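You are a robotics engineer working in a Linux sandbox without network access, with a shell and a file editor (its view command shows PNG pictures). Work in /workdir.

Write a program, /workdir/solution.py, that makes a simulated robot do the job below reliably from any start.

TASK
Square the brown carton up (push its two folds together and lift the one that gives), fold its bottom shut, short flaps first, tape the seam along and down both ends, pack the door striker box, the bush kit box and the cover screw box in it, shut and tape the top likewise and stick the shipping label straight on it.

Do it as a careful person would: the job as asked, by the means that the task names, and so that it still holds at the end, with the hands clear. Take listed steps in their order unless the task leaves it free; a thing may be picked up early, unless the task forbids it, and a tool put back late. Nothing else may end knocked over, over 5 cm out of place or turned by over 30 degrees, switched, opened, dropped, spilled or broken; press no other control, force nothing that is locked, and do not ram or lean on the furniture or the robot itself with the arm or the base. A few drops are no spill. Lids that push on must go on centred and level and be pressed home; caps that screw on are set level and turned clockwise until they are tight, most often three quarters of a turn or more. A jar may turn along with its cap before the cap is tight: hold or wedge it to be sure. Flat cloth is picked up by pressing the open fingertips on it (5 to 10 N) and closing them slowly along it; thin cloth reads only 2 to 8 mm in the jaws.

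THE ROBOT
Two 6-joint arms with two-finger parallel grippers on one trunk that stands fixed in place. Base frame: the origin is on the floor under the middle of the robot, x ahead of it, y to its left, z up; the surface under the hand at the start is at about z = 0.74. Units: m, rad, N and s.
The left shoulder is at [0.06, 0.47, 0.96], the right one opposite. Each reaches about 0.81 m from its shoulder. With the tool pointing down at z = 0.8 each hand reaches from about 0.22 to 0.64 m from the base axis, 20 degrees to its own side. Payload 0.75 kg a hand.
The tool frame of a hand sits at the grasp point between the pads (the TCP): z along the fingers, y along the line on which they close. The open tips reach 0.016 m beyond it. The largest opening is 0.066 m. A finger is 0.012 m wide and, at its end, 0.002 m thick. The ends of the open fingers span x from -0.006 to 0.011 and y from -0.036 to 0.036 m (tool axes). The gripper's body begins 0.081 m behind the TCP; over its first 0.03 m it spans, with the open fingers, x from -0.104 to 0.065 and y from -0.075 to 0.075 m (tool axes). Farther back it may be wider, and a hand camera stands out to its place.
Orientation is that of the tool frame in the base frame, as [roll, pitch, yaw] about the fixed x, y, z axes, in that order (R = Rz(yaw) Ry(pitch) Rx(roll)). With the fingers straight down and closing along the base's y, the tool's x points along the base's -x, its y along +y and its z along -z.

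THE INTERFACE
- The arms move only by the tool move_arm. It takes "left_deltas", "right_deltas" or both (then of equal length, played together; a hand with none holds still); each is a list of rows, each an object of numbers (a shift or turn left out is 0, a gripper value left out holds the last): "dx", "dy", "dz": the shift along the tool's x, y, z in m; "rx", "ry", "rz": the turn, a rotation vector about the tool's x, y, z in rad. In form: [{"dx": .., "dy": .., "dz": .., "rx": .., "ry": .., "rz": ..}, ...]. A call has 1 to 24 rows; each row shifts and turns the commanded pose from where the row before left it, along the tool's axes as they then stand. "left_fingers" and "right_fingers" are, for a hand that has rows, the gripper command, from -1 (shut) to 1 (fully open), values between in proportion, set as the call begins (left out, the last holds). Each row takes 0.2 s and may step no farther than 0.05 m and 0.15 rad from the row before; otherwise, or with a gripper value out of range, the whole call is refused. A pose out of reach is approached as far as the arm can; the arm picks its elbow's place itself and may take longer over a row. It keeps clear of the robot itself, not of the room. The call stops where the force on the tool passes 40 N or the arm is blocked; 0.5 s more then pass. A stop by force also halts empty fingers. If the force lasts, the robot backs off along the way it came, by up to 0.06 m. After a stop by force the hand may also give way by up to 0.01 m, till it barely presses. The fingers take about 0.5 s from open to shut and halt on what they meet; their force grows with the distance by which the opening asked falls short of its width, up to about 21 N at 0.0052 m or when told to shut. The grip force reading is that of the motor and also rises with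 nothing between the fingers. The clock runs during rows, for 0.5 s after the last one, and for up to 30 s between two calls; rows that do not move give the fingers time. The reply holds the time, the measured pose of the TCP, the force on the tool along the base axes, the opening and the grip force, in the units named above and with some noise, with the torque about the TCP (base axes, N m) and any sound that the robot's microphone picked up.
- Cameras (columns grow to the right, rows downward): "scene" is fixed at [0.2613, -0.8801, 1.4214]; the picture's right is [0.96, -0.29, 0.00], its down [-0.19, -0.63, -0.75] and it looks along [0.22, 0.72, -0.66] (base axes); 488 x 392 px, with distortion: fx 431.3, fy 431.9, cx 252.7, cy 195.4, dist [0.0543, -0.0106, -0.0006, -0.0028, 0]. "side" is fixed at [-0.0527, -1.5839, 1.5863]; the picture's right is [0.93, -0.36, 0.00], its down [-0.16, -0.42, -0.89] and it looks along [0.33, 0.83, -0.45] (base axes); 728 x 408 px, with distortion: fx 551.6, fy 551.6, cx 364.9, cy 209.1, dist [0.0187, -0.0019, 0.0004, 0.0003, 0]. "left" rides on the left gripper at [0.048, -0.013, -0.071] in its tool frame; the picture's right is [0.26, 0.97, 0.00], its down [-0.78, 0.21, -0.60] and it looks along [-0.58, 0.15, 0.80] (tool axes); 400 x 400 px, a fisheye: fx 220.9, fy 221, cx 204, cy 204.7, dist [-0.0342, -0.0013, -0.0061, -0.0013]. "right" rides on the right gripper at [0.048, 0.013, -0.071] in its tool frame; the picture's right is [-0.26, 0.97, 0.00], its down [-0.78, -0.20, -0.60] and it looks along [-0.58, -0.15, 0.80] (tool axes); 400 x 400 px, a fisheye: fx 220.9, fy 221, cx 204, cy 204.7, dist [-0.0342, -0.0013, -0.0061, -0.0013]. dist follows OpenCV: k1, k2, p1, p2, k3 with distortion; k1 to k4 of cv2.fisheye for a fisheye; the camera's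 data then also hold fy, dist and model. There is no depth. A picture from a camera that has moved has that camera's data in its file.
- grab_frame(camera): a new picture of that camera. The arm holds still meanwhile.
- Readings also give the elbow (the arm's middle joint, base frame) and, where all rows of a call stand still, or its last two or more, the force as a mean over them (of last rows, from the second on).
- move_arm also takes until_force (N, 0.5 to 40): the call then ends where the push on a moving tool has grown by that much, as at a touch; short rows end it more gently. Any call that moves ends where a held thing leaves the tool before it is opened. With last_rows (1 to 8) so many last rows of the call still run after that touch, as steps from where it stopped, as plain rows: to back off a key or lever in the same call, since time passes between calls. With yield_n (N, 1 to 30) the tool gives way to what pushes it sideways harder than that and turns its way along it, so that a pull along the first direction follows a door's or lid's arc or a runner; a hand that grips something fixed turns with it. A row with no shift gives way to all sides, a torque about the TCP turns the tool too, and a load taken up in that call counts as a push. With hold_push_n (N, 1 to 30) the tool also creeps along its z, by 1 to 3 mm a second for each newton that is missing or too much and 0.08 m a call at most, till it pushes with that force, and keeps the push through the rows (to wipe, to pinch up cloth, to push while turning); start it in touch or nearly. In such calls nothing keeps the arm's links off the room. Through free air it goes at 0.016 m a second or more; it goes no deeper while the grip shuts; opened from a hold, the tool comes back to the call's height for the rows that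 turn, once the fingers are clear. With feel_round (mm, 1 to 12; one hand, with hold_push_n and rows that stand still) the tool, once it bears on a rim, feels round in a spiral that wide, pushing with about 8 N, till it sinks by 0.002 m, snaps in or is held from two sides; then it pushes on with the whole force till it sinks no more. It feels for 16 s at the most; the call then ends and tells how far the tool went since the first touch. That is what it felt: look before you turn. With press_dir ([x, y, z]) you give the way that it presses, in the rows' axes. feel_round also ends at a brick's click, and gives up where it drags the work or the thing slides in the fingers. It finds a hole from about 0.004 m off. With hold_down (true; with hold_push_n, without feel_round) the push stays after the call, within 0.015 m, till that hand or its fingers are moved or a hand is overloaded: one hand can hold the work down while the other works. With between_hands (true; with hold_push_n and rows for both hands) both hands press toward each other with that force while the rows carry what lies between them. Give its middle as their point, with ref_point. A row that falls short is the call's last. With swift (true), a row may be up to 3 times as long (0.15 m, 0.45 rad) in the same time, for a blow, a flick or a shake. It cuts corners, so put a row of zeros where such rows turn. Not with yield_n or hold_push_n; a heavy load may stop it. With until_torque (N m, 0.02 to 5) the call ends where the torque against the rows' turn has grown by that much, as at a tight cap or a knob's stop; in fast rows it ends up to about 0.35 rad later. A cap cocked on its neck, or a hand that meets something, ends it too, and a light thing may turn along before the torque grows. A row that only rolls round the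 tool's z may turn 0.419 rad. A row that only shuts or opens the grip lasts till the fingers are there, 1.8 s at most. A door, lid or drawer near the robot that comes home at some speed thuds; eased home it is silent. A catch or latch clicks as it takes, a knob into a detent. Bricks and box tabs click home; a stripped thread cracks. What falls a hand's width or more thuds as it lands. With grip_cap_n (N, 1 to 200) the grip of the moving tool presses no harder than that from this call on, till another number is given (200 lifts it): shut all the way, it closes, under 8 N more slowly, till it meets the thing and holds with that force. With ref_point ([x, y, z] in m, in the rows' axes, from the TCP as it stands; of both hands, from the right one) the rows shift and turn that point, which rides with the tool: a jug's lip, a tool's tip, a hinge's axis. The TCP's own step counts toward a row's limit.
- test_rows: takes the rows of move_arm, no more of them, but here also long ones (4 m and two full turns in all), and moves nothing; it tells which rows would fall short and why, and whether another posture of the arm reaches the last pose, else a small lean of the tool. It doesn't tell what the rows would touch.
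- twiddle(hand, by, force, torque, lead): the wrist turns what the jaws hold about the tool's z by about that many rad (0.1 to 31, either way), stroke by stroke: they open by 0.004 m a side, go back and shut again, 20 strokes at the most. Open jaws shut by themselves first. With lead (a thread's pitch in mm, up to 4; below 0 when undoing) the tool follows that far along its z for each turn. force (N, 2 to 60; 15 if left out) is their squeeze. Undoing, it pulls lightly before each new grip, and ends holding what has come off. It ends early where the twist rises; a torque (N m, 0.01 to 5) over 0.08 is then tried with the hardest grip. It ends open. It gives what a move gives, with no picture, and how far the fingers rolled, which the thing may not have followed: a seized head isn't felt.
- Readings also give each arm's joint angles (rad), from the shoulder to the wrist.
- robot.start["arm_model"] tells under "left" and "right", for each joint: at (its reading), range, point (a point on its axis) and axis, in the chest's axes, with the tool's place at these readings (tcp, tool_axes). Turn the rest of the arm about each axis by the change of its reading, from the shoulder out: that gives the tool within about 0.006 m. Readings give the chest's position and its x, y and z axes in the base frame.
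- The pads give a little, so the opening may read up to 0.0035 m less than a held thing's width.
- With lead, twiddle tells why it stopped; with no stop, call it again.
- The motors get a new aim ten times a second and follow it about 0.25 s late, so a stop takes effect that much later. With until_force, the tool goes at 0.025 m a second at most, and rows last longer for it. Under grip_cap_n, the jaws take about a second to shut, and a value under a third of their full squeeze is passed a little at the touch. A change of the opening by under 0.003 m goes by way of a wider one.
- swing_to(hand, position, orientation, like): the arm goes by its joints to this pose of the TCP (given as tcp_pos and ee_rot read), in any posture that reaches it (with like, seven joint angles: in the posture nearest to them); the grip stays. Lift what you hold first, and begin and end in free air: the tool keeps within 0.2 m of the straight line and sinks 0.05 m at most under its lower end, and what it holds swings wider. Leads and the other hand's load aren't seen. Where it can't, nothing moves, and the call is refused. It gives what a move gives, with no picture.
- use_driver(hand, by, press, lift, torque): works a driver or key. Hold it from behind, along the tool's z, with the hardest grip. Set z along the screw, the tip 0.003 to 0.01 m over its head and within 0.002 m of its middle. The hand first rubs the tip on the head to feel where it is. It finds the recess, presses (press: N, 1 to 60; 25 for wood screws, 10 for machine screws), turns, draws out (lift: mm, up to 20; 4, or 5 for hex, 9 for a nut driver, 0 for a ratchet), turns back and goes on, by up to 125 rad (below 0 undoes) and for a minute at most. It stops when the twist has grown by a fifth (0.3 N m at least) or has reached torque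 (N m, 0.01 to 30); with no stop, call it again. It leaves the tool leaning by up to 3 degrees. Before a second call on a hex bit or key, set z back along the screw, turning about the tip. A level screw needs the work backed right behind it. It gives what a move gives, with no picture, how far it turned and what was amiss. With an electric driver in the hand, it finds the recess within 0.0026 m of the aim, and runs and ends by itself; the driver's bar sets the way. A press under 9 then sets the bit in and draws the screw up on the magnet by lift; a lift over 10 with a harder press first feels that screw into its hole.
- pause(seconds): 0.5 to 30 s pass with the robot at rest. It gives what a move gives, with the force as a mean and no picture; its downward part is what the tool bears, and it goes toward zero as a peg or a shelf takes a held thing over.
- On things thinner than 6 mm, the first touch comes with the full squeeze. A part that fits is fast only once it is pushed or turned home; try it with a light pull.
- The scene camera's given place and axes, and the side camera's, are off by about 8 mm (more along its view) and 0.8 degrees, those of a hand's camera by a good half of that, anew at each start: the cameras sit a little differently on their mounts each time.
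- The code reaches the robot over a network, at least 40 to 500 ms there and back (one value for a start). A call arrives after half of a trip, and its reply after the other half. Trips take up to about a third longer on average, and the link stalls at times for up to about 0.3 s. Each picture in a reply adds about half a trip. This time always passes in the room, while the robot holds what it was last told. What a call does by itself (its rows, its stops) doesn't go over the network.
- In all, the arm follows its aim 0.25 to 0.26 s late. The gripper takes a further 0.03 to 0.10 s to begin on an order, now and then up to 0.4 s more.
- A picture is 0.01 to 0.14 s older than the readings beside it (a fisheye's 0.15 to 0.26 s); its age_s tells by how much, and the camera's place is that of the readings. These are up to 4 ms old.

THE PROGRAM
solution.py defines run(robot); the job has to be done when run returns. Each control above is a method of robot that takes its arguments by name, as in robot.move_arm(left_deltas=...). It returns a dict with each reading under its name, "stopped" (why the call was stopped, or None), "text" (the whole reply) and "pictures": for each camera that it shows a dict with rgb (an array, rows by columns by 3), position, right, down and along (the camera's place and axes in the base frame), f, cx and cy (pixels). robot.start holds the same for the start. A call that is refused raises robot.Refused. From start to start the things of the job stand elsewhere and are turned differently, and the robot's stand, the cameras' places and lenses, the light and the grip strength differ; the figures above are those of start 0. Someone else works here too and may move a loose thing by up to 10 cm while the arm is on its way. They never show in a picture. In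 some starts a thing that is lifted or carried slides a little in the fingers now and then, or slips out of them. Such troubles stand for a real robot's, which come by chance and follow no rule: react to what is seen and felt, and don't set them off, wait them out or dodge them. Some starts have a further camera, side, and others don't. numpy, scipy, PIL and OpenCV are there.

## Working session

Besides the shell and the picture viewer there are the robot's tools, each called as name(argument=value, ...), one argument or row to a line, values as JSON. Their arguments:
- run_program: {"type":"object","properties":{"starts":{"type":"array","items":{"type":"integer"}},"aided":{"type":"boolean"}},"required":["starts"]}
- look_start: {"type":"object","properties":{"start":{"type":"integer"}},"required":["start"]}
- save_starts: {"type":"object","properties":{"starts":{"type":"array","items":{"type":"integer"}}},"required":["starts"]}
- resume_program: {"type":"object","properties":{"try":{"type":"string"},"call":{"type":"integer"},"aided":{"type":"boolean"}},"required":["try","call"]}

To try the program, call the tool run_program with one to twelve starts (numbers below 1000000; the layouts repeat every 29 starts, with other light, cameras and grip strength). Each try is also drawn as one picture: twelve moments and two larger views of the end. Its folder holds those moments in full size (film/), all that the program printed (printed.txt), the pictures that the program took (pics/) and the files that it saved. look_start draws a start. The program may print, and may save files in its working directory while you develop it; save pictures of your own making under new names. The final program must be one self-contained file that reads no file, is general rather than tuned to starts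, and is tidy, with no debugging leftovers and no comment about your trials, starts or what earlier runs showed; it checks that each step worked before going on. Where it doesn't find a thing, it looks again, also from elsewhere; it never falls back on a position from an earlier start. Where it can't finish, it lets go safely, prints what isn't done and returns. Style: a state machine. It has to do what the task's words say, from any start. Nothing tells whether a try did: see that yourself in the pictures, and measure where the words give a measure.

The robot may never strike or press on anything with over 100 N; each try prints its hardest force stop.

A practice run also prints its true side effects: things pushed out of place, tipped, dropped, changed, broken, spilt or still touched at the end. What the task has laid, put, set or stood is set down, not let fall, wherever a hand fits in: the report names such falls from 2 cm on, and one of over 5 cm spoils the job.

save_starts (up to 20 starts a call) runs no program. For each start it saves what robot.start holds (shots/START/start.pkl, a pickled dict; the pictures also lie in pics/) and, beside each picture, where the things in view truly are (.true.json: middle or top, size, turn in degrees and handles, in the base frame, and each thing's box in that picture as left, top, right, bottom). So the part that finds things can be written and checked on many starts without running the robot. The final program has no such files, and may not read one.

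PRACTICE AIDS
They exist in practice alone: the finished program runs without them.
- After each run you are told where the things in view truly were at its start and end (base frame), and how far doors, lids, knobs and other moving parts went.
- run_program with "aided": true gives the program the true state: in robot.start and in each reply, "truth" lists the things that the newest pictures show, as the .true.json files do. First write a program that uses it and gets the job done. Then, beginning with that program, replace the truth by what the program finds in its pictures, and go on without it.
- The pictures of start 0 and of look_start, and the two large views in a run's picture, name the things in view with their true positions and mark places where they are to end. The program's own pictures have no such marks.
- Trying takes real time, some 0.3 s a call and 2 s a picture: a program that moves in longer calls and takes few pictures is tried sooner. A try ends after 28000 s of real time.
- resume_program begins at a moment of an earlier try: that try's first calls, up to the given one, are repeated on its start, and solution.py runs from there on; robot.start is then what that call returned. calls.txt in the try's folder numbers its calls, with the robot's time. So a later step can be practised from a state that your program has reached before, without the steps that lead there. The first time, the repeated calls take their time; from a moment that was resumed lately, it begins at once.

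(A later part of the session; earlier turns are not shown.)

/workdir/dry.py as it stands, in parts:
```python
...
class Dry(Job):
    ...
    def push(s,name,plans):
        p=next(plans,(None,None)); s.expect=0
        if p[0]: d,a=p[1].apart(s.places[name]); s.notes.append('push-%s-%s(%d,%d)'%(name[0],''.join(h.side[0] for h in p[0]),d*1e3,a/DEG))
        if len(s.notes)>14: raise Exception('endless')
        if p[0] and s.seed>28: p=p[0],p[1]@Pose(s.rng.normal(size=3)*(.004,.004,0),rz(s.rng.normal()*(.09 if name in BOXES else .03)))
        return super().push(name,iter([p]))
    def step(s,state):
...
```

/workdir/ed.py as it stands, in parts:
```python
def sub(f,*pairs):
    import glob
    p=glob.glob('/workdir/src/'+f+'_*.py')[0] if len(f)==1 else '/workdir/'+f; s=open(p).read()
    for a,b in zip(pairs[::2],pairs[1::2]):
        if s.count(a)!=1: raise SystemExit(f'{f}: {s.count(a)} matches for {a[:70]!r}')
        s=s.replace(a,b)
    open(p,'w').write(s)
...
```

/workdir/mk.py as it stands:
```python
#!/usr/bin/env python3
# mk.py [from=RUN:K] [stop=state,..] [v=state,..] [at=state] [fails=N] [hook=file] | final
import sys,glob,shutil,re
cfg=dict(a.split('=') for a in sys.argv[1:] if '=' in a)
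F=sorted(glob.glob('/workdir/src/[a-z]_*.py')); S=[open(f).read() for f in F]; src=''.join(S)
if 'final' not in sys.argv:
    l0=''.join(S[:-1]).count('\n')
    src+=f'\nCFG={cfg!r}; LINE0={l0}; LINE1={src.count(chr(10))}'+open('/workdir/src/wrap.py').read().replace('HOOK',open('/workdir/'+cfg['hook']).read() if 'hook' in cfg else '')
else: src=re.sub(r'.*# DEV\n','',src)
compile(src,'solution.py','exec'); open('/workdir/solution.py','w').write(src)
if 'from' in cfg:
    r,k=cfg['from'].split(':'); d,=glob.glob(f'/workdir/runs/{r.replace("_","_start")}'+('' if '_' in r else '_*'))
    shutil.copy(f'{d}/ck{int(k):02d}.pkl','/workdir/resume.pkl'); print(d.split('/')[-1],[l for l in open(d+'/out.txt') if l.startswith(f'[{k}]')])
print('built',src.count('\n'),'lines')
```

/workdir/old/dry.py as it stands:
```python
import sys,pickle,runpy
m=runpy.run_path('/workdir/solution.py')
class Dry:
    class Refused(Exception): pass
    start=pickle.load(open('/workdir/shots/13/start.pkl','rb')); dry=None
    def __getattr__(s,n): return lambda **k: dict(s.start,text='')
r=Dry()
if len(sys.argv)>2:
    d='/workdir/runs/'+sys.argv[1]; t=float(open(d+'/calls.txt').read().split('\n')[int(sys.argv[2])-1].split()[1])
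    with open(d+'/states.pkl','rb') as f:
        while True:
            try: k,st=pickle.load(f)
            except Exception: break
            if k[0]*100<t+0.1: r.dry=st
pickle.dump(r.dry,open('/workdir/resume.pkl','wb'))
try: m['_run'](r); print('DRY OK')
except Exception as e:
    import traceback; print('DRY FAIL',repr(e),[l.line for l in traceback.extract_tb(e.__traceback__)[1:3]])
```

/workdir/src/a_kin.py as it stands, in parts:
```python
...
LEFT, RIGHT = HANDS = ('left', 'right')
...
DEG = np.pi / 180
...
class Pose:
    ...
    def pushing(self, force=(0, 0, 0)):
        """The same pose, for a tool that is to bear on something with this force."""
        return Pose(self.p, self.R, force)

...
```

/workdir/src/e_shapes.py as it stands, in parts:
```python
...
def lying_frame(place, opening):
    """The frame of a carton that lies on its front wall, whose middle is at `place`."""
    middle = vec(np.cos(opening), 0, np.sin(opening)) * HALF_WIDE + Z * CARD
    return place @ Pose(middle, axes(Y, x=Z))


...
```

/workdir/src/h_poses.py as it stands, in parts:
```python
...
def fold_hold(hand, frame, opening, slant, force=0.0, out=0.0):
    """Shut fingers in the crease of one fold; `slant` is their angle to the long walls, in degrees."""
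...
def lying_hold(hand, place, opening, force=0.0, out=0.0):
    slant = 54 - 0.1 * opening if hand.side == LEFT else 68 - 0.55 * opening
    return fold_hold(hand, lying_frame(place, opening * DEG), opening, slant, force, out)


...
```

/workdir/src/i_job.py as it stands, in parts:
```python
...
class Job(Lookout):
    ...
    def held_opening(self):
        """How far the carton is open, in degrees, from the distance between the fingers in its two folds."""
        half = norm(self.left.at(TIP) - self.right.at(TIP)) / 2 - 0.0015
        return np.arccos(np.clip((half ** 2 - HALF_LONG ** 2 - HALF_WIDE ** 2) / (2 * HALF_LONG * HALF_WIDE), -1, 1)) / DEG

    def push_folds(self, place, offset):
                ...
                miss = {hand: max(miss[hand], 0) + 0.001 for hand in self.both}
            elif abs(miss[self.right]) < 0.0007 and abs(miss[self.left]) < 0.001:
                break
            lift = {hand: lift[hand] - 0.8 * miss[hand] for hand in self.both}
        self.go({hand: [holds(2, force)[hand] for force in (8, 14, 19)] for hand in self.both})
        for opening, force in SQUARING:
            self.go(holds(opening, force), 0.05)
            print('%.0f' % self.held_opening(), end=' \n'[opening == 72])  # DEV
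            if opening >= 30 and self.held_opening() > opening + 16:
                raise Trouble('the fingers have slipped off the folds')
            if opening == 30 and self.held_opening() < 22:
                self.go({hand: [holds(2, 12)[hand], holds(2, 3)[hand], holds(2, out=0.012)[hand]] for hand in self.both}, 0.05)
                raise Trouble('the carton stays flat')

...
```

```bash
cd /workdir && cat src/b_move.py; cat ed.py; cat hook.py; cat sum.sh
```

```text
class Hand(Arm):
    """An arm in use: what it reads, where it is meant to be and what it was last told."""

    def __init__(self, side, reply):
        super().__init__(side)
        self.carry()
        self.trim = np.zeros(6)
        self.trail = np.zeros(6)
        self.push = np.zeros(3)
        self.read(reply)
        self.goal, self.told = self.q.copy(), self.reading

    def carry(self, held=np.zeros((0, 4)), load=(0.0, (0, 0, 0)), bears_at=TIP):
        """Sets what the hand holds: its shape, its load and the point with which it touches the work."""
        self.held, self.load, self.bears_at = held, load, bears_at

    def read(self, reply):
        s = self.side
        self.reading = Pose(reply[s + '_tcp_pos'], Rotation.from_euler('xyz', reply[s + '_ee_rot']).as_matrix())
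        q = np.delete(np.array(reply[s + '_joint angles'], float), 2)
        J = self.jacobian(q)[:3]
        self.q = q + J.T @ np.linalg.solve(J @ J.T + 0.01 * np.eye(3), self.reading.p - self.read_pose(q).p)
        self.gap = reply[s + '_finger_gap']
        self.force = np.array(reply[s + '_contact_force'], float)

    @property
    def at(self):
        return self.true_pose(self.q)

    @property
    def aim(self):
        return self.true_pose(self.goal).pushing(self.push)

    @property
    def busy(self):
        return len(self.held) > 0 or self.push.any()

    def start_afresh(self):
        """After a stop, the hand is meant to be where it has ended up, and bears on nothing till its next move."""
        self.goal, self.trim, self.trail = self.q.copy(), np.zeros(6), np.zeros(6)
        self.told = self.read_pose(self.q - self.sag(self.q, self.load))

    def command(self, q, push=np.zeros(3)):
        """The pose to ask for so that the joints, moving on from their last goal, come to rest at q."""
        self.trail = np.clip(self.trail + (q - self.goal) / 0.002, -1, 1)
        self.goal, self.push = q, push
        bearing = GIVE * (push @ self.jacobian(q, self.bears_at)[:3])
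        return self.read_pose(q - self.sag(q, self.load) + bearing + STICTION * self.trail + self.trim)


class Body:
    """Moves the two hands along paths of true poses."""

    def __init__(self, robot):
        self.robot = robot
        self.reply, self.heard = robot.start, ''
        self.hands = {side: Hand(side, robot.start) for side in HANDS}
        self.left, self.right = self.hands[LEFT], self.hands[RIGHT]

    def take(self, reply):
        self.reply = reply
        self.heard += reply['text'].partition('heard:')[2].partition('\n')[0]
        for hand in self.hands.values():
            hand.read(reply)
            if reply['stopped']:
                hand.start_afresh()

    def play(self, tracks, grips=None, **options):
        """Runs joint tracks ({hand: [(q, push), ...]}, of one length); False if the robot stopped on the way."""
        poses = {hand: [hand.told] + [hand.command(*step) for step in track] for hand, track in tracks.items()}
        rows = {hand: [] for hand in tracks}
        for i in range(1, len(next(iter(poses.values())))):
            parts = max(int(max(d / 0.049, a / 0.148)) + 1 for d, a in (p[i - 1].apart(p[i]) for p in poses.values()))
            for hand, p in poses.items():
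                for k in range(parts):
                    step = p[i - 1].toward(p[i], k / parts).inv @ p[i - 1].toward(p[i], (k + 1) / parts)
                    values = map(float, [*step.p, *rotvec(step.R)])
                    rows[hand].append(dict(zip(('dx', 'dy', 'dz', 'rx', 'ry', 'rz'), values)))
        for hand, gap in (grips or {}).items():
            options[hand.side + '_fingers'] = float(np.clip(gap / 0.033 - 1, -1, 1))
        for hand, p in poses.items():
            hand.told = p[-1]
        for i in range(0, len(next(iter(rows.values()))), 24):
            deltas = {hand.side + '_deltas': r[i:i + 24] for hand, r in rows.items()}
            self.moved = tracks  # DEV
            self.take(self.robot.move_arm(**deltas, **options))
            if self.reply['stopped']:
                return False
        for hand in tracks:
            if 'out of reach' in self.reply['text'] and not hand.at.near(hand.aim, 0.04, 15):
                hand.start_afresh()
                raise Trouble(f'the {hand.side} hand has left its path')
        return True

    def tracks(self, paths, speed):
        """Joint tracks that follow straight lines through the given poses."""
        paths = {hand: [hand.aim] + (p if isinstance(p, list) else [p]) for hand, p in paths.items()}
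        tracks = {hand: [(hand.goal, hand.push)] for hand in paths}
        for i in range(1, len(next(iter(paths.values())))):
            spans = [p[i - 1].apart(p[i]) for p in paths.values()]
            count = max(int(max(d / (0.2 * speed), a / min(0.14, 1.6 * speed)) - 1e-6) + 1 for d, a in spans)
            for hand, p in paths.items():
                for k in range(count):
                    pose = p[i - 1].toward(p[i], (k + 1) / count)
                    q = hand.follow(pose, tracks[hand][-1][0], hand.bears_at)
                    if q is None:
                        raise Trouble(f'the {hand.side} hand cannot follow its path at {pose.p.round(3)}')
                    tracks[hand].append((q, pose.push))
        return {hand: track[1:] for hand, track in tracks.items()}

    def move(self, paths, speed=0.12, grips=None, **options):
        return self.play(self.tracks(paths, speed), grips, **options)

    def go(self, paths, speed=0.12, grips=None):
        """A move that must not be stopped."""
        if not self.move(paths, speed, grips):
            raise Trouble(f"a move was stopped: {self.reply['stopped']}")

    def grip(self, grips, rows=1, **options):
        return self.play({hand: [(hand.goal, hand.push)] * rows for hand in grips}, grips, **options)

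    def wait(self, seconds):
        self.moved = []  # DEV
        self.take(self.robot.pause(seconds=seconds))

    def settle(self, *hands):
        """Takes out what is left of the servo error of hands that touch nothing."""
        for _ in range(2):
            off = [hand for hand in hands if hand.at.apart(hand.aim)[0] > 0.0015]
            if not off:
                break
            for hand in off:
                hand.trim += np.clip(hand.goal - hand.q, -0.02, 0.02)
            self.play({hand: [(hand.goal, hand.push)] for hand in off})

def sub(f,*pairs):
    import glob
    p=glob.glob('/workdir/src/'+f+'_*.py')[0] if len(f)==1 else '/workdir/'+f; s=open(p).read()
    for a,b in zip(pairs[::2],pairs[1::2]):
        if s.count(a)!=1: raise SystemExit(f'{f}: {s.count(a)} matches for {a[:70]!r}')
        s=s.replace(a,b)
    open(p,'w').write(s)
def fn(f,name,text):
    """replace a function/method by name"""
    import glob,re
    p=glob.glob('/workdir/src/'+f+'_*.py')[0]; L=open(p).read().split('\n')
    idx=[i for i,l in enumerate(L) if re.match(r'(    )?def '+name+r'\(',l)]
    if len(idx)!=1: raise SystemExit(f'{name}: {len(idx)} defs')
    i=idx[0]; ind=len(L[i])-len(L[i].lstrip()); k=i+1
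    while k<len(L) and (not L[k].strip() or len(L[k])-len(L[k].lstrip())>ind): k+=1
    while not L[k-1].strip(): k-=1
    new=text.strip('\n').split('\n') if text.strip() else []
    if not new: k+=1 if ind else 2
    open(p,'w').write('\n'.join(L[:i]+new+L[k:]))
    def tape_far_end(self):
        right, roller, wall, level = self.right, self.roller, ON_WALL, FAR_LEG[0][1]
        z=self.roller_at()[2]+0.004
        self.heard=''
        self.go({right: [roller(0.103, z, -5), roller(0.103, z, level)]}, 0.06)
        self.say('roll'); self.heard=''
        self.allow_for_slip()
        self.go({right: [roller(0.117, 0.014, level), roller(wall+0.001, 0.007, level), roller(wall + 0.001, -0.002, level)]}, 0.03)
        self.heard=''
        self.bear_on_end(wall, [FAR_LEG[0]], -5)
        for stage in ((-0.024,-72),(-0.044,-65)):
            self.heard=''
            for d,o in ((0.012,0.015),(0.025,0.02),(0.04,0.025)):
                self.go({right: roller(wall + d, *stage)}, 0.06)
                self.play(self.tracks({right: [roller(wall-o, *stage),roller(wall+0.005, *stage)]}, 0.5))
                print(d,o,end=''); self.say('roll')
                if 'rip' in self.heard: break
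        return self.cut_tape
#!/bin/bash
# sum.sh RUN : one block per start: troubles, last state, end
for d in runs/$1_*; do echo "== ${d#runs/} $(grep '^\[' $d/out.txt | grep -v trouble | tail -1) $(grep ^END $d/out.txt)"; grep -E '^[a-zA-Z_]+: |^   at |stopped|thud|REFUSED' $d/out.txt | cut -c1-${2:-170} | head -${3:-8}; done
```

```bash
cd /workdir && export OMP_NUM_THREADS=1 OPENBLAS_NUM_THREADS=1 && python3 - <<'E'
from ed import *
sub('dry.py',"return super().push(name,iter([p]))","return super().push(name,iter([p] if p[0] else []))")
E
time python3 dry.py 0 12 26 113 2>&1 | tail; ./mk.py from=097_70:9 fails=3 stop=set_at_station; grep -n '^\[' runs/097_start70/out.txt | head -30
```

```text
0 OK park-ld, park-lb, park-lc, push-f-lr(41,20) t982 p95 cpu23
12 OK park-lc, park-ld, park-lb, push-f-lr(10,0) t953 p95 cpu22
26 OK park-ld, park-lc, park-rb, make_room:r hits label, park-lb t977 p94 cpu21
113 OK park-ld, park-lc, park-rb, park-lb t986 p94 cpu20
097_start70 ['[9] square_up #160 t267 r238\n']
built 2596 lines
1:[1] survey #0 t0 r0
8:[2] make_room #78 t149 r131
10:[3] make_room #93 t178 r156
14:[4] make_room #116 t211 r188
19:[5] trouble #127
20:[6] recover #127 t221 r198
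22:[7] make_room #139 t237 r212
26:[8] make_room #160 t267 r238
27:[9] square_up #160 t267 r238
34:[10] trouble #190
35:[11] recover #190 t304 r275
37:[12] make_room #201 t319 r287
39:[13] make_room #217 t354 r312
41:[14] make_room #231 t384 r334
43:[15] make_room #245 t414 r358
45:[16] make_room #259 t445 r379
47:[17] make_room #273 t475 r398
49:[18] make_room #287 t506 r418
51:[19] make_room #301 t534 r436
53:[20] make_room #315 t560 r454
55:[21] make_room #329 t585 r471
57:[22] make_room #343 t609 r490
59:[23] make_room #357 t633 r506
60:[24] give_up #357 t633 r506
real	0m44.367s
user	1m26.465s
sys	0m0.253s
```

resume_program(
  try="097_start70",
  call=160,
  aided=true,
)

```text
start 70: the program ran to its end; ended at 450 s after 112 calls; force stops 0; side effects: none; picture: runs/102_start70/film.png
truly, at the start (base frame, m): door striker box middle [0.48, 0.009, 0.761], turned -90.0 degrees; brown carton inside top [0.406, -0.22, 0.818], turned -90.0 degrees; bush kit box middle [0.619, 0.137, 0.758], turned 177.0 degrees; cover screw box middle [0.379, 0.147, 0.755], turned 135.0 degrees; shipping label middle [0.59, 0.011, 0.815], turned -96.0 degrees; brown carton back bottom flap middle [0.361, -0.37, 0.751], turned to 0.0 degrees (shut 90.0, open 0.0); brown carton back wall middle [0.45, -0.37, 0.751], turned to 178.0 degrees (shut 90.0, open 0.0); brown carton right bottom flap middle [0.365, -0.405, 0.744], turned to -0.0 degrees (shut 90.0, open 0.0); brown carton right wall middle [0.45, -0.406, 0.744], turned to 2.0 degrees (shut 90.0, open 0.0); brown carton back top flap middle [0.539, -0.371, 0.751], turned to 0.0 degrees (shut 90.0, open 0.0); brown carton front bottom flap middle [0.362, -0.22, 0.742], turned to 0.0 degrees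 (shut 90.0, open 0.0); brown carton left bottom flap middle [0.366, -0.185, 0.748], turned to 0.0 degrees (shut 90.0, open 0.0); brown carton left wall middle [0.451, -0.185, 0.748], turned to 2.0 degrees (shut 90.0, open 0.0); brown carton right top flap middle [0.535, -0.406, 0.744], turned to -0.0 degrees (shut 90.0, open 0.0); brown carton front top flap middle [0.54, -0.221, 0.742], turned to 0.0 degrees (shut 90.0, open 0.0); brown carton left top flap middle [0.536, -0.186, 0.748], turned to 0.0 degrees (shut 90.0, open 0.0)
truly, at the end (base frame, m): brown carton middle [0.305, -0.095, 0.866], turned -91.0 degrees; door striker box middle [0.494, 0.215, 0.761], turned -45.0 degrees; brown carton inside top [0.382, -0.097, 0.911], turned -91.0 degrees; bush kit box middle [0.6, 0.255, 0.758], turned 148.0 degrees; cover screw box middle [0.35, 0.215, 0.755], turned -90.0 degrees; shipping label middle [0.59, 0.011, 0.815], turned -96.0 degrees; brown carton left bottom flap middle [0.384, 0.016, 0.951], turned to -0.1 degrees (shut 90.0, open 0.0); brown carton left wall middle [0.384, 0.016, 0.866], turned to 90.6 degrees (shut 90.0, open 0.0); brown carton right wall middle [0.379, -0.208, 0.866], turned to 90.6 degrees (shut 90.0, open 0.0); brown carton right bottom flap middle [0.379, -0.208, 0.951], turned to 0.0 degrees (shut 90.0, open 0.0); brown carton front bottom flap middle [0.305, -0.095, 0.955], turned to 0.3 degrees (shut 90.0, open 0.0); brown carton back wall middle [0.458, -0.097, 0.866], turned to 89.4 degrees (shut 90.0, open 0.0); brown carton left top flap middle [0.384, 0.016, 0.782], turned to 0.0 degrees (shut 90.0, open 0.0); brown carton back bottom flap middle [0.458, -0.097, 0.955], turned to 0.0 degrees (shut 90.0, open 0.0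); brown carton right top flap middle [0.379, -0.208, 0.782], turned to -0.0 degrees (shut 90.0, open 0.0); brown carton front top flap middle [0.305, -0.095, 0.778], turned to 0.1 degrees (shut 90.0, open 0.0)
truly, parts that move: brown carton back bottom flap turns from 90 (shut) to 0 (open) degrees: 0 at the start, 0 to 0 on the way, 0 at the end; brown carton back wall turns from 90 (shut) to 0 (open) degrees: 178 at the start, 51.5 to 178 on the way, 89.4 at the end; brown carton right bottom flap turns from 90 (shut) to 0 (open) degrees: -0 at the start, -0 to -0 on the way, 0 at the end; brown carton right wall turns from 90 (shut) to 0 (open) degrees: 2 at the start, 2 to 128.5 on the way, 90.6 at the end; brown carton back top flap turns from 90 (shut) to 0 (open) degrees: 0 at the start, -0.2 to 0 on the way, -0.2 at the end; brown carton front bottom flap turns from 90 (shut) to 0 (open) degrees: 0 at the start, 0 to 0.3 on the way, 0.3 at the end; brown carton left bottom flap turns from 90 (shut) to 0 (open) degrees: 0 at the start, -0.1 to 0 on the way, -0.1 at the end; brown carton left wall turns from 90 (shut) to 0 (open) degrees: 2 at the start, 2 to 128.5 on the way, 90.6 at the end
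```

```bash
cd /workdir && cat runs/102_start70/out.txt | cut -c1-220; grep -v ' t$' runs/102_start70/moves.txt | head -60 | cut -c1-200
```

```text
[9] square_up #160 t267 r0
  #172 measure flat carton True (443,-214) -90 err (-8,7)0.1
   miss 0.6 -0.1 0.9
22 72 69 68 65 63 square_up: the fingers have slipped off the folds
   at Trouble [('square_up', 382), ('push_folds', 368)]
  #188 T yaw-90 tilt0 in[0.405,-0.205,0.818] lw=2 rw=2
[10] trouble #188
[11] recover #188 t302 r34
  #199 measure flat carton True (457,-169) -93 err (-8,9)0.5
[12] make_room #199 t317 r50
  #215 measure flat carton True (432,-150) -82 err (-7,8)0.2
[13] make_room #215 t351 r80
  #229 measure flat carton True (410,-170) -89 err (-29,-12)-7.4
[14] make_room #229 t382 r112
[15] square_up #229 t382 r112
  #241 measure flat carton True (410,-171) -89 err (-7,6)0.6
   miss 2.2 -0.4 0.1
   miss 1.2 1.0 -0.4
   miss -1.4 -2.6 0.0
   miss 2.0 2.0 0.4
   miss -0.9 -1.3 0.1
19 20 21 24 28 35 47 59 71
[16] break_creases #264 t437 r179
[17] set_at_station #270 t449 r192
  #272 T yaw-91 tilt90 in[0.382,-0.097,0.911] lw=90.6 rw=90.6
END t449 r194 left: 8
  #161 L376 l(562,278,835)e(1,3,-1)F(2,-1,-3)g0.0 r(364,-332,990)e(1,-1,-6)F(0,0,1)g0.0 
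  #173 L346 l(440,-80,754)e(0,0,-2)F(-2,2,2)g0.0 r(441,-494,756)e(-2,1,-2)F(-6,1,7)g0.0 
  #174 L353 l(440,-84,754)e(1,0,2)F(-6,8,2)g0.0 r(441,-490,761)e(0,-1,-2)F(4,-1,-3)g0.0 
  #175 L354 l(440,-92,754)e(-4,-2,1)F(-1,3,3)g0.0 r(441,-482,761)e(-1,2,0)F(4,-3,-2)g0.0 
  #176 L363 l(440,-92,754)e(-4,-4,1)F(4,9,6)g0.0 r(441,-482,761)e(-1,3,0)F(3,-14,0)g0.0 
  #177 L365 l(440,-92,754)e(-4,-4,1)F(1,14,4)g0.0 r(441,-482,761)e(-2,3,0)F(1,-17,0)g0.0 
  #178 L365 l(440,-92,754)e(-51,-37,5)F(-1,2,1)g0.0 r(441,-482,772)e(-5,36,0)F(0,0,-3)g0.0 
  #179 L365 l(440,-92,754)e(-41,-32,6)F(0,0,0)g0.0 r(441,-481,782)e(-4,33,-1)F(0,0,-3)g0.0 
  #180 L365 l(440,-92,754)e(-36,-29,7)F(1,-2,0)g0.0 r(441,-479,794)e(-3,31,0)F(0,0,-3)g0.0 
  #181 L365 l(440,-92,753)e(-29,-26,7)F(3,-5,1)g0.0 r(441,-474,811)e(-3,25,0)F(0,0,-3)g0.0 
  #182 L365 l(440,-92,753)e(-23,-21,6)F(3,-2,-1)g0.0 r(441,-466,829)e(-3,20,-1)F(0,0,-3)g0.0 
  #189 L900 l(440,-92,753)e(-14,-12,3)F(-4,0,6)g0.0 r(441,-466,829)e(0,0,1)F(1,0,-3)g0.0 
  #190 L244 l(440,-92,753)e(-11,-14,9)F(2,-7,6)g19.1 
  #191 L244 r(441,-466,829)e(0,-1,1)F(0,0,-3)g19.9 
  #192 L903 l(440,-64,808)e(-1,0,-5)F(7,-8,-3)g19.9 r(441,-494,885)e(-1,1,0)F(0,1,-3)g19.9 
  #193 L904 l(440,-64,808)e(-1,2,-5)F(4,-4,-3)g66.0 r(441,-494,885)e(-1,1,1)F(0,0,-3)g66.0 
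  #200 L303 l(424,-111,943)e(0,-1,1)F(4,-5,-1)g0.0 r(338,-376,966)e(-1,1,-1)F(3,0,0)g0.0 
  #207 L304 l(458,-41,763)e(0,1,-1)F(-4,4,1)g0.0 r(444,-441,764)e(0,1,-1)F(1,0,2)g0.0 
  #208 L306 l(406,-49,827)e(0,2,-4)F(1,1,-2)g0.0 r(409,-444,828)e(-1,1,-1)F(0,1,-3)g0.0 
  #209 L308 l(406,-49,827)e(0,2,-3)F(0,0,-3)g66.0 r(409,-444,828)e(1,1,0)F(1,0,-2)g66.0 
  #216 L303 l(372,-113,973)e(0,0,1)F(4,-6,-1)g0.0 r(336,-303,990)e(0,1,2)F(0,1,0)g0.0 
  #219 L304 l(410,-24,763)e(0,-2,3)F(0,-2,2)g0.0 r(469,-419,764)e(-1,-1,0)F(1,0,2)g0.0 
  #220 L305 l(410,-24,763)e(0,-1,0)F(1,-2,1)g0.0 s
  #221 L305 r(469,-419,764)e(-3,-1,-2)F(-2,1,2)g0.0 s
  #222 L306 l(406,-49,827)e(0,2,-6)F(0,-1,-3)g0.0 r(409,-444,828)e(1,0,-1)F(0,0,-4)g0.0 
  #223 L308 l(406,-49,827)e(0,2,-5)F(1,0,-3)g66.0 r(409,-444,828)e(1,1,0)F(0,0,-3)g66.0 
  #230 L376 l(372,-113,973)e(0,-1,2)F(0,0,-2)g0.0 r(336,-303,990)e(1,0,3)F(2,0,-1)g0.0 
  #242 L346 l(406,-38,754)e(0,2,-3)F(-3,4,2)g0.0 r(410,-452,756)e(-2,0,-1)F(-1,0,2)g0.0 
  #243 L353 l(406,-42,753)e(0,1,1)F(-4,6,3)g0.0 r(410,-448,763)e(-1,0,0)F(3,-1,-3)g0.0 
  #244 L354 l(406,-50,753)e(-4,-2,2)F(-6,6,3)g0.0 r(410,-440,763)e(-2,2,0)F(4,-2,-2)g0.0 
  #245 L353 l(406,-42,751)e(-4,-2,-2)F(5,-7,-2)g0.0 r(410,-448,763)e(0,0,1)F(-2,1,1)g0.0 
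  #246 L354 l(406,-50,751)e(-3,-2,3)F(-6,8,3)g0.0 r(410,-440,763)e(0,2,1)F(3,-3,-3)g0.0 
  #247 L353 l(406,-42,750)e(-5,-3,-1)F(5,-7,-2)g0.0 r(410,-448,763)e(-1,0,0)F(-3,0,2)g0.0 
  #248 L354 l(406,-50,750)e(-3,-1,1)F(-5,8,2)g0.0 r(410,-440,763)e(-2,3,-2)F(2,-2,-2)g0.0 
  #249 L353 l(406,-42,751)e(-4,-3,-2)F(5,-7,-3)g0.0 r(410,-448,765)e(0,0,0)F(0,1,-2)g0.0 
  #250 L354 l(406,-50,751)e(-3,-2,4)F(-6,8,3)g0.0 r(410,-440,765)e(-1,2,0)F(2,-2,-4)g0.0 
  #251 L353 l(406,-42,749)e(-4,-3,0)F(5,-6,-3)g0.0 r(410,-448,763)e(-2,0,-1)F(-3,1,2)g0.0 
  #252 L354 l(406,-50,750)e(-3,-2,2)F(-5,7,2)g0.0 r(410,-440,763)e(-2,2,-1)F(3,-2,-1)g0.0 
  #253 L363 l(406,-50,750)e(-4,-3,3)F(-6,20,2)g0.0 r(410,-440,764)e(-3,3,0)F(3,-14,-3)g0.0 
  #254 L365 l(406,-50,750)e(-4,-3,3)F(0,18,1)g0.0 r(410,-440,764)e(-3,3,1)F(1,-16,-2)g0.0 
  #255 L365 l(406,-50,750)e(-5,-3,1)F(4,12,2)g0.0 r(410,-439,774)e(-1,3,0)F(1,-15,-1)g0.0 
  #256 L365 l(406,-50,750)e(-5,-4,2)F(4,10,-2)g0.0 r(410,-439,784)e(0,3,1)F(0,-13,-1)g0.0 
  #257 L365 l(406,-50,750)e(-4,-3,2)F(5,8,-3)g0.0 r(410,-436,797)e(1,3,2)F(1,-12,-2)g0.0 
  #258 L365 l(406,-50,750)e(-4,-3,2)F(3,4,-3)g0.0 r(410,-431,814)e(0,3,2)F(0,-10,-1)g0.0 
  #259 L365 l(406,-49,749)e(-3,-4,2)F(5,2,-4)g0.0 r(410,-423,832)e(-1,3,2)F(0,-7,0)g0.0 
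  #260 L365 l(406,-49,749)e(-3,-4,2)F(5,-2,-4)g0.0 r(409,-401,862)e(0,1,2)F(-2,-3,0)g0.0 
  #261 L365 l(406,-49,748)e(-2,-3,1)F(4,-3,-4)g0.0 r(409,-371,884)e(-2,0,0)F(4,-4,-2)g0.0 
  #262 L365 l(406,-49,748)e(-2,-3,0)F(5,-3,-4)g0.0 r(409,-344,895)e(-1,-1,-1)F(2,-3,2)g0.0 
  #263 L384 l(303,37,868)e(23,6,30)F(-5,4,1)g0.0 r(451,-218,868)e(-30,-4,143)F(-4,-1,1)g0.0 
  #264 L384 l(303,37,868)e(0,1,1)F(0,1,2)g0.0 r(451,-218,868)e(-3,2,1)F(1,-2,3)g0.0 
  #265 L394 l(313,23,868)e(0,1,0)F(-3,5,3)g0.0 r(441,-203,869)e(0,-1,1)F(4,-2,-3)g0.0 
  #266 L394 l(323,8,868)e(-1,1,0)F(-4,5,3)g0.0 r(431,-188,868)e(-1,0,1)F(5,-2,-4)g0.0 
  #267 L394 l(330,-2,868)e(-1,1,0)F(-4,4,2)g0.0 r(425,-179,868)e(-1,-1,1)F(4,-2,-4)g0.0 
  #269 L396 l(283,66,868)e(-2,0,-1)F(3,-3,-4)g0.0 r(471,-247,869)e(-1,0,0)F(-4,0,1)g0.0 
  #270 L398 l(283,66,908)e(-1,1,-3)F(3,-2,-5)g66.0 r(471,-247,909)e(-1,0,-1)F(4,0,-3)g66.0 
```

```bash
cd /workdir && diff <(sed -n '/def push_folds/,/def square_up/p' old/src_097/i_job.py) <(sed -n '/def push_folds/,/def square_up/p' src/i_job.py); for d in runs/09[3-7]_*; do echo "$d $(grep -A7 '^\[.*square_up' $d/out.txt | grep -E 'miss|^[0-9]' | sed 's/   miss//' | tr '\n' '|' | cut -c1-190)"; done
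```

```text
11,12c11,15
<         for _ in range(4):
<             self.go(holds(2, out=0.008), 0.05)
---
>         for _ in range(5):
>             overlap = 2 * FLAT_HALF[0] - norm(self.left.at(TIP) - self.right.at(TIP))
>             if overlap > 0.004:
>                 self.go({hand: pose + Z * 0.008 for hand, pose in holds(2, out=0.012 + overlap).items()}, 0.05)
>             self.go(holds(2, out=0.008 + max(overlap, 0)), 0.05)
15,16c18,22
<             print('   miss', *('%.1f' % (m * 1e3) for m in miss.values()))  # DEV
<             if abs(miss[self.right]) < 0.0007 and abs(miss[self.left]) < 0.001:
---
>             print('   miss', *('%.1f' % (m * 1e3) for m in miss.values()), '%.1f' % (2e3 * FLAT_HALF[0] - 1e3 * norm(self.left.at(TIP) - self.right.at(TIP))))  # DEV
>             if self.held_opening() > 25:        # a finger has passed over its fold
>                 levels = {hand: level - 0.001 for hand, level in levels.items()}
>                 miss = {hand: max(miss[hand], 0) + 0.001 for hand in self.both}
>             elif abs(miss[self.right]) < 0.0007 and abs(miss[self.left]) < 0.001:
runs/093_start38 
runs/094_start38 
runs/095_start38 
runs/096_start66  0.1 0.6|13 14 15 19 25 32 46 59 71|
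runs/096_start68  2.4 -0.3| -0.2 1.1| -0.1 -1.5| -0.1 1.1|13 14 16 19 25 33 47 61 72|
runs/096_start69  0.3 1.3| 0.1 -1.4| 0.2 1.4| 0.3 -1.5|14 13 15 20 25 32 46 59 71|
runs/096_start70 
runs/096_start72  1.9 1.2| 0.4 -0.8| -0.2 1.4| -0.0 -2.7|12 14 15 19 25 33 48 62 73|
runs/096_start76  0.4 0.7| 0.1 0.6|9 12 13 17 24 31 46 60 71|
runs/096_start77  0.2 1.0| -0.1 -1.8| 0.2 2.0| -0.2 -1.7|15 15 17 20 25 32 46 61 71|
runs/096_start79 
runs/096_start81  2.1 0.5| -0.2 0.7| -0.3 -0.8| -0.2 0.4|7 9 12 17 24 31 45 60 71|
runs/096_start82 
runs/096_start83  2.1 0.7| -0.3 0.7|6 8 10 16 24 32 45 59 71|
runs/096_start86  0.0 0.2|12 14 15 19 25 32 46 59 71|
runs/097_start100  0.1 1.0| 2.3 0.9| -0.4 -1.9| 0.2 0.9|15 16 17 20 25 32 46 59 71|
runs/097_start102  1.5 0.2| 0.7 0.4|14 15 18 21 26 32 47 60 71|
runs/097_start107  0.3 0.6|11 13 14 18 25 32 46 60 71|
runs/097_start113 
runs/097_start68  2.3 1.1| -0.4 -2.0| -0.1 0.2|12 13 15 19 25 33 47 61 72|
runs/097_start70  2.9 -0.4| -0.2 0.1|70 73 71 69 65 62 square_up: the fingers have slipped off the folds|
runs/097_start76  2.1 1.3| -0.0 -1.2| -0.2 1.1| -0.0 -1.2|10 12 15 19 25 32 46 61 72|
runs/097_start79  2.5 0.7| 0.5 -1.2| 0.1 0.5|14 15 17 21 26 33 47 60 71|
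runs/097_start81  2.0 2.3| 0.1 -2.8| 0.1 1.6| 0.1 -1.6|9 10 14 18 25 33 47 61 72|
runs/097_start82  2.3 -0.2| 0.2 0.9| 0.1 -1.8| 0.4 0.8|11 12 15 19 25 32 46 60 72|
runs/097_start88  2.5 0.3| -0.6 -0.0|11 12 14 18 25 32 45 60 71|
runs/097_start92  2.7 0.7| -0.1 1.1| 0.1 -2.9| 0.1 1.8|15 16 18 21 26 33 46 60 71|
```

```bash
cd /workdir && python3 - <<'E'
from ed import *
sub('h',"""    slant = 54 - 0.1 * opening if hand.side == LEFT else 68 - 0.55 * opening
    return fold_hold(hand, lying_frame(place, opening * DEG), opening, slant, force, out)
""",'''    """The right hand's fold rises as the carton opens; the left hand's stays on the bench, and so do its fingers."""
    slant, down = (54 - 0.1 * opening, 0.25 * force) if hand.side == LEFT else (68 - 0.55 * opening, 0)
    pose = fold_hold(hand, lying_frame(place, opening * DEG), opening, slant, force, out)
    return pose.pushing(pose.push - down * Z)
''')
sub('i',"if opening >= 30 and self.held_opening() > opening + 16:","if self.held_opening() > max(opening, 25) + 16:")
E
grep -n "def pushing" -A4 src/a_kin.py; grep -n "__add__" -A3 src/a_kin.py; ./mk.py from=097_70:9 fails=3 stop=break_creases
```

```text
86:    def pushing(self, force=(0, 0, 0)):
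87-        """The same pose, for a tool that is to bear on something with this force."""
88-        return Pose(self.p, self.R, force)
89-
90-    def __matmul__(self, other):
96:    def __add__(self, shift):
97-        return Pose(self.p + shift, self.R, self.push)
98-
99-    def __sub__(self, shift):
097_start70 ['[9] square_up #160 t267 r238\n']
built 2598 lines
```

resume_program(
  try="097_start70",
  call=160,
  aided=true,
)

```text
start 70: the program ran to its end; ended at 322 s after 37 calls; force stops 0; side effects: sp carton back is still touched; sp carton right is still touched; sp carton left is still touched; picture: runs/103_start70/film.png
truly, at the start (base frame, m): door striker box middle [0.48, 0.009, 0.761], turned -90.0 degrees; brown carton inside top [0.406, -0.22, 0.818], turned -90.0 degrees; bush kit box middle [0.619, 0.137, 0.758], turned 177.0 degrees; cover screw box middle [0.379, 0.147, 0.755], turned 135.0 degrees; shipping label middle [0.59, 0.011, 0.815], turned -96.0 degrees; brown carton back bottom flap middle [0.361, -0.37, 0.751], turned to 0.0 degrees (shut 90.0, open 0.0); brown carton back wall middle [0.45, -0.37, 0.751], turned to 178.0 degrees (shut 90.0, open 0.0); brown carton right bottom flap middle [0.365, -0.405, 0.744], turned to -0.0 degrees (shut 90.0, open 0.0); brown carton right wall middle [0.45, -0.406, 0.744], turned to 2.0 degrees (shut 90.0, open 0.0); brown carton back top flap middle [0.539, -0.371, 0.751], turned to 0.0 degrees (shut 90.0, open 0.0); brown carton front bottom flap middle [0.362, -0.22, 0.742], turned to 0.0 degrees (shut 90.0, open 0.0); brown carton left bottom flap middle [0.366, -0.185, 0.748], turned to 0.0 degrees (shut 90.0, open 0.0); brown carton left wall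 middle [0.451, -0.185, 0.748], turned to 2.0 degrees (shut 90.0, open 0.0); brown carton right top flap middle [0.535, -0.406, 0.744], turned to -0.0 degrees (shut 90.0, open 0.0); brown carton front top flap middle [0.54, -0.221, 0.742], turned to 0.0 degrees (shut 90.0, open 0.0); brown carton left top flap middle [0.536, -0.186, 0.748], turned to 0.0 degrees (shut 90.0, open 0.0)
truly, at the end (base frame, m): brown carton middle [0.306, -0.094, 0.866], turned -91.0 degrees; door striker box middle [0.494, 0.215, 0.761], turned -45.0 degrees; brown carton inside top [0.383, -0.096, 0.911], turned -91.0 degrees; bush kit box middle [0.6, 0.255, 0.758], turned 148.0 degrees; shipping label middle [0.59, 0.011, 0.815], turned -96.0 degrees; brown carton left wall middle [0.386, 0.016, 0.866], turned to 89.9 degrees (shut 90.0, open 0.0); brown carton right wall middle [0.381, -0.208, 0.866], turned to 89.9 degrees (shut 90.0, open 0.0); brown carton left bottom flap middle [0.386, 0.016, 0.951], turned to 0.0 degrees (shut 90.0, open 0.0); brown carton right bottom flap middle [0.38, -0.208, 0.951], turned to -0.0 degrees (shut 90.0, open 0.0); brown carton right top flap middle [0.38, -0.208, 0.782], turned to -0.0 degrees (shut 90.0, open 0.0); brown carton left top flap middle [0.386, 0.016, 0.782], turned to 0.0 degrees (shut 90.0, open 0.0); brown carton back wall middle [0.46, -0.097, 0.866], turned to 90.1 degrees (shut 90.0, open 0.0); brown carton front bottom flap middle [0.306, -0.094, 0.955], turned to 0.0 degrees (shut 90.0, open 0.0); brown carton back bottom flap middle [0.46, -0.097, 0.955], turned to 0.0 degrees (shut 90.0, open 0.0); brown carton back top flap middle [0.46, -0.097, 0.778], turned to 0.2 degrees (shut 90.0, open 0.0); brown carton front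 top flap middle [0.306, -0.094, 0.778], turned to 0.0 degrees (shut 90.0, open 0.0)
truly, parts that move: brown carton back bottom flap turns from 90 (shut) to 0 (open) degrees: 0 at the start, 0 to 0 on the way, 0 at the end; brown carton back wall turns from 90 (shut) to 0 (open) degrees: 178 at the start, 90 to 178 on the way, 90.1 at the end; brown carton right bottom flap turns from 90 (shut) to 0 (open) degrees: -0 at the start, -0 to -0 on the way, -0 at the end; brown carton right wall turns from 90 (shut) to 0 (open) degrees: 2 at the start, 2 to 90 on the way, 89.9 at the end; brown carton back top flap turns from 90 (shut) to 0 (open) degrees: 0 at the start, 0 to 0.2 on the way, 0.2 at the end; brown carton front bottom flap turns from 90 (shut) to 0 (open) degrees: 0 at the start, 0 to 0 on the way, 0 at the end; brown carton left bottom flap turns from 90 (shut) to 0 (open) degrees: 0 at the start, 0 to 0 on the way, 0 at the end; brown carton left wall turns from 90 (shut) to 0 (open) degrees: 2 at the start, 2 to 90 on the way, 89.9 at the end
```

```bash
cd /workdir && cat runs/103_start70/out.txt | cut -c1-200; ./mk.py from=097_113:2 fails=3 stop=square_up
```

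```text
[9] square_up #160 t267 r0
  #172 measure flat carton True (443,-214) -90 err (-8,7)0.1
   miss 2.2 -0.6 1.7
   miss -2.1 0.5 0.6
   miss -1.8 -0.8 0.1
   miss 2.6 1.0 3.6
   miss -2.3 -1.0 0.1
20 21 22 24 28 35 47 60 71
[10] break_creases #195 t321 r66
  #197 T yaw-91 tilt90 in[0.383,-0.096,0.911] lw=89.9 rw=89.9
END t321 r67 left: 8
097_start113 ['[2] make_room #78 t139 r126\n']
built 2598 lines
```

resume_program(
  try="097_start113",
  call=78,
  aided=true,
)

```text
start 113: the program ran to its end; ended at 255 s after 74 calls; force stops 0; side effects: none; picture: runs/104_start113/film.png
truly, at the start (base frame, m): brown carton middle [0.438, -0.112, 0.742], turned -95.0 degrees; door striker box middle [0.311, 0.192, 0.761], turned -82.0 degrees; brown carton inside top [0.394, -0.108, 0.818], turned -95.0 degrees; bush kit box middle [0.511, 0.098, 0.758], turned -88.0 degrees; cover screw box middle [0.437, 0.116, 0.755], turned 19.0 degrees; shipping label middle [0.588, 0.13, 0.815], turned -90.0 degrees; brown carton back bottom flap middle [0.337, -0.253, 0.751], turned to 0.0 degrees (shut 90.0, open 0.0); brown carton back wall middle [0.426, -0.261, 0.751], turned to 178.0 degrees (shut 90.0, open 0.0); brown carton front bottom flap middle [0.35, -0.104, 0.742], turned to 0.0 degrees (shut 90.0, open 0.0); brown carton left bottom flap middle [0.357, -0.069, 0.748], turned to 0.0 degrees (shut 90.0, open 0.0); brown carton left wall middle [0.441, -0.077, 0.748], turned to 2.0 degrees (shut 90.0, open 0.0); brown carton back top flap middle [0.514, -0.269, 0.751], turned to 0.0 degrees (shut 90.0, open 0.0); brown carton front top flap middle [0.527, -0.119, 0.742], turned to 0.0 degrees (shut 90.0, open 0.0); brown carton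 left top flap middle [0.526, -0.084, 0.748], turned to 0.0 degrees (shut 90.0, open 0.0); label feeder middle [0.621, 0.13, 0.777], turned -90.0 degrees; red tape gun middle [0.484, -0.516, 0.769], turned 10.0 degrees
truly, at the end (base frame, m): brown carton middle [0.438, -0.112, 0.742], turned -95.0 degrees; door striker box middle [0.343, 0.241, 0.761], turned -180.0 degrees; brown carton inside top [0.394, -0.108, 0.819], turned -95.0 degrees; bush kit box middle [0.565, 0.28, 0.758], turned 136.0 degrees; cover screw box middle [0.486, 0.218, 0.755], turned -45.0 degrees; shipping label middle [0.588, 0.13, 0.815], turned -90.0 degrees; label feeder middle [0.621, 0.13, 0.777], turned -90.0 degrees; brown carton left top flap middle [0.526, -0.084, 0.748], turned to 0.0 degrees (shut 90.0, open 0.0); brown carton left wall middle [0.441, -0.077, 0.748], turned to 2.0 degrees (shut 90.0, open 0.0); brown carton back bottom flap middle [0.337, -0.254, 0.751], turned to 0.0 degrees (shut 90.0, open 0.0); brown carton front top flap middle [0.527, -0.12, 0.742], turned to 0.0 degrees (shut 90.0, open 0.0); brown carton back wall middle [0.426, -0.261, 0.751], turned to 178.0 degrees (shut 90.0, open 0.0); brown carton left bottom flap middle [0.357, -0.07, 0.748], turned to 0.4 degrees (shut 90.0, open 0.0); red tape gun middle [0.484, -0.516, 0.769], turned 10.0 degrees
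truly, parts that move: brown carton back bottom flap turns from 90 (shut) to 0 (open) degrees: 0 at the start, 0 to 0 on the way, 0 at the end; brown carton back wall turns from 90 (shut) to 0 (open) degrees: 178 at the start, 178 to 178 on the way, 178 at the end; brown carton front bottom flap turns from 90 (shut) to 0 (open) degrees: 0 at the start, 0 to 0 on the way, -0 at the end; brown carton left bottom flap turns from 90 (shut) to 0 (open) degrees: 0 at the start, 0 to 0.4 on the way, 0.4 at the end; brown carton left wall turns from 90 (shut) to 0 (open) degrees: 2 at the start, 2 to 2 on the way, 2 at the end; brown carton back top flap turns from 90 (shut) to 0 (open) degrees: 0 at the start, 0 to 0 on the way, 0 at the end; brown carton front top flap turns from 90 (shut) to 0 (open) degrees: 0 at the start, 0 to 0 on the way, 0 at the end; brown carton left top flap turns from 90 (shut) to 0 (open) degrees: 0 at the start, 0 to 0 on the way, 0 at the end
```

```bash
cd /workdir && cat runs/104_start113/out.txt | cut -c1-200; ./mk.py from=097_68:23 fails=3 stop=turn_over,put_gun_back; sed -n '/^\[18\]/,$p' runs/097_start68/out.txt | grep '^\[\|:' | head -30
```

```text
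[2] make_room #78 t139 r0
  #82 measure door striker box True (324,125) 98 err (-4,1)0.2
  #86 measure door striker box True (324,126) 98 err (-4,2)0.5
[3] make_room #96 t163 r24
  #100 measure cover screw box True (430,115) 19 err (-7,-1)0.3
[4] make_room #112 t193 r46
  #116 measure bush kit box True (507,99) 92 err (-4,1)0.4
[5] make_room #129 t222 r67
  #136 measure bush kit box True (362,-23) -8 err (-3,1)-0.8
  #140 measure bush kit box True (362,-23) -7 err (-3,1)-0.5
[6] make_room #149 t255 r89
[7] square_up #149 t255 r89
  #151 T yaw-95 tilt0 in[0.394,-0.108,0.819] lw=2
END t255 r90 left: 8
097_start68 ['[23] check_tape #384 t597 r592\n']
built 2598 lines
[18] tape_near_end #306 t500 r466
[19] tape_seam #321 t512 r484
[20] tape_far_end #334 t536 r511
[21] cut_tape #361 t558 r545
  #368 L590 r(242,135,1049)e(0,-1,-1)F(0,-8,-4)g25.0 l(411,-29,931)e(2,0,5)F(2,-1,17)g2.8 heard: snap
[22] lay_gun_down #371 t568 r561
[23] check_tape #384 t597 r592
check_tape: the tape has a gap
[24] trouble #405
[25] recover #405 t619 r612
[26] take_gun #410 t625 r615
[27] tape_near_end #444 t678 r675
[28] tape_seam #458 t689 r689
  #463 L629 r(438,-199,1123)e(-1,2,-2)F(0,-1,3)g21.8 heard: snap, rip
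[29] tape_far_end #468 t708 r710
  #490 L590 r(234,139,953)e(8,-2,-2)F(-2,10,-4)g27.8 l(413,-28,931)e(0,0,5)F(2,-3,16)g2.9 heard: snap
[30] lay_gun_down #495 t731 r739
  #497 L665 r(565,-414,1042)e(-3,1,0)F(3,-1,0)g0.0 heard: rip, snap stopped in row 17 (right hand): the held thing left the tool; the commanded pose is now the measured one
lay_gun_down: a move was stopped: stopped in row 17 (right hand): the held thing left the tool; the commanded pose is now the measured one
[31] trouble #503
[32] recover #503 t744 r753
[33] right_gun #507 t750 r757
[34] right_gun #522 t783 r787
[35] right_gun #534 t806 r810
[36] check_tape #539 t811 r818
check_tape: the tape has a gap
[37] trouble #560
[38] recover #560 t835 r838
[39] take_gun #565 t841 r841
[40] tape_near_end #596 t892 r883
```

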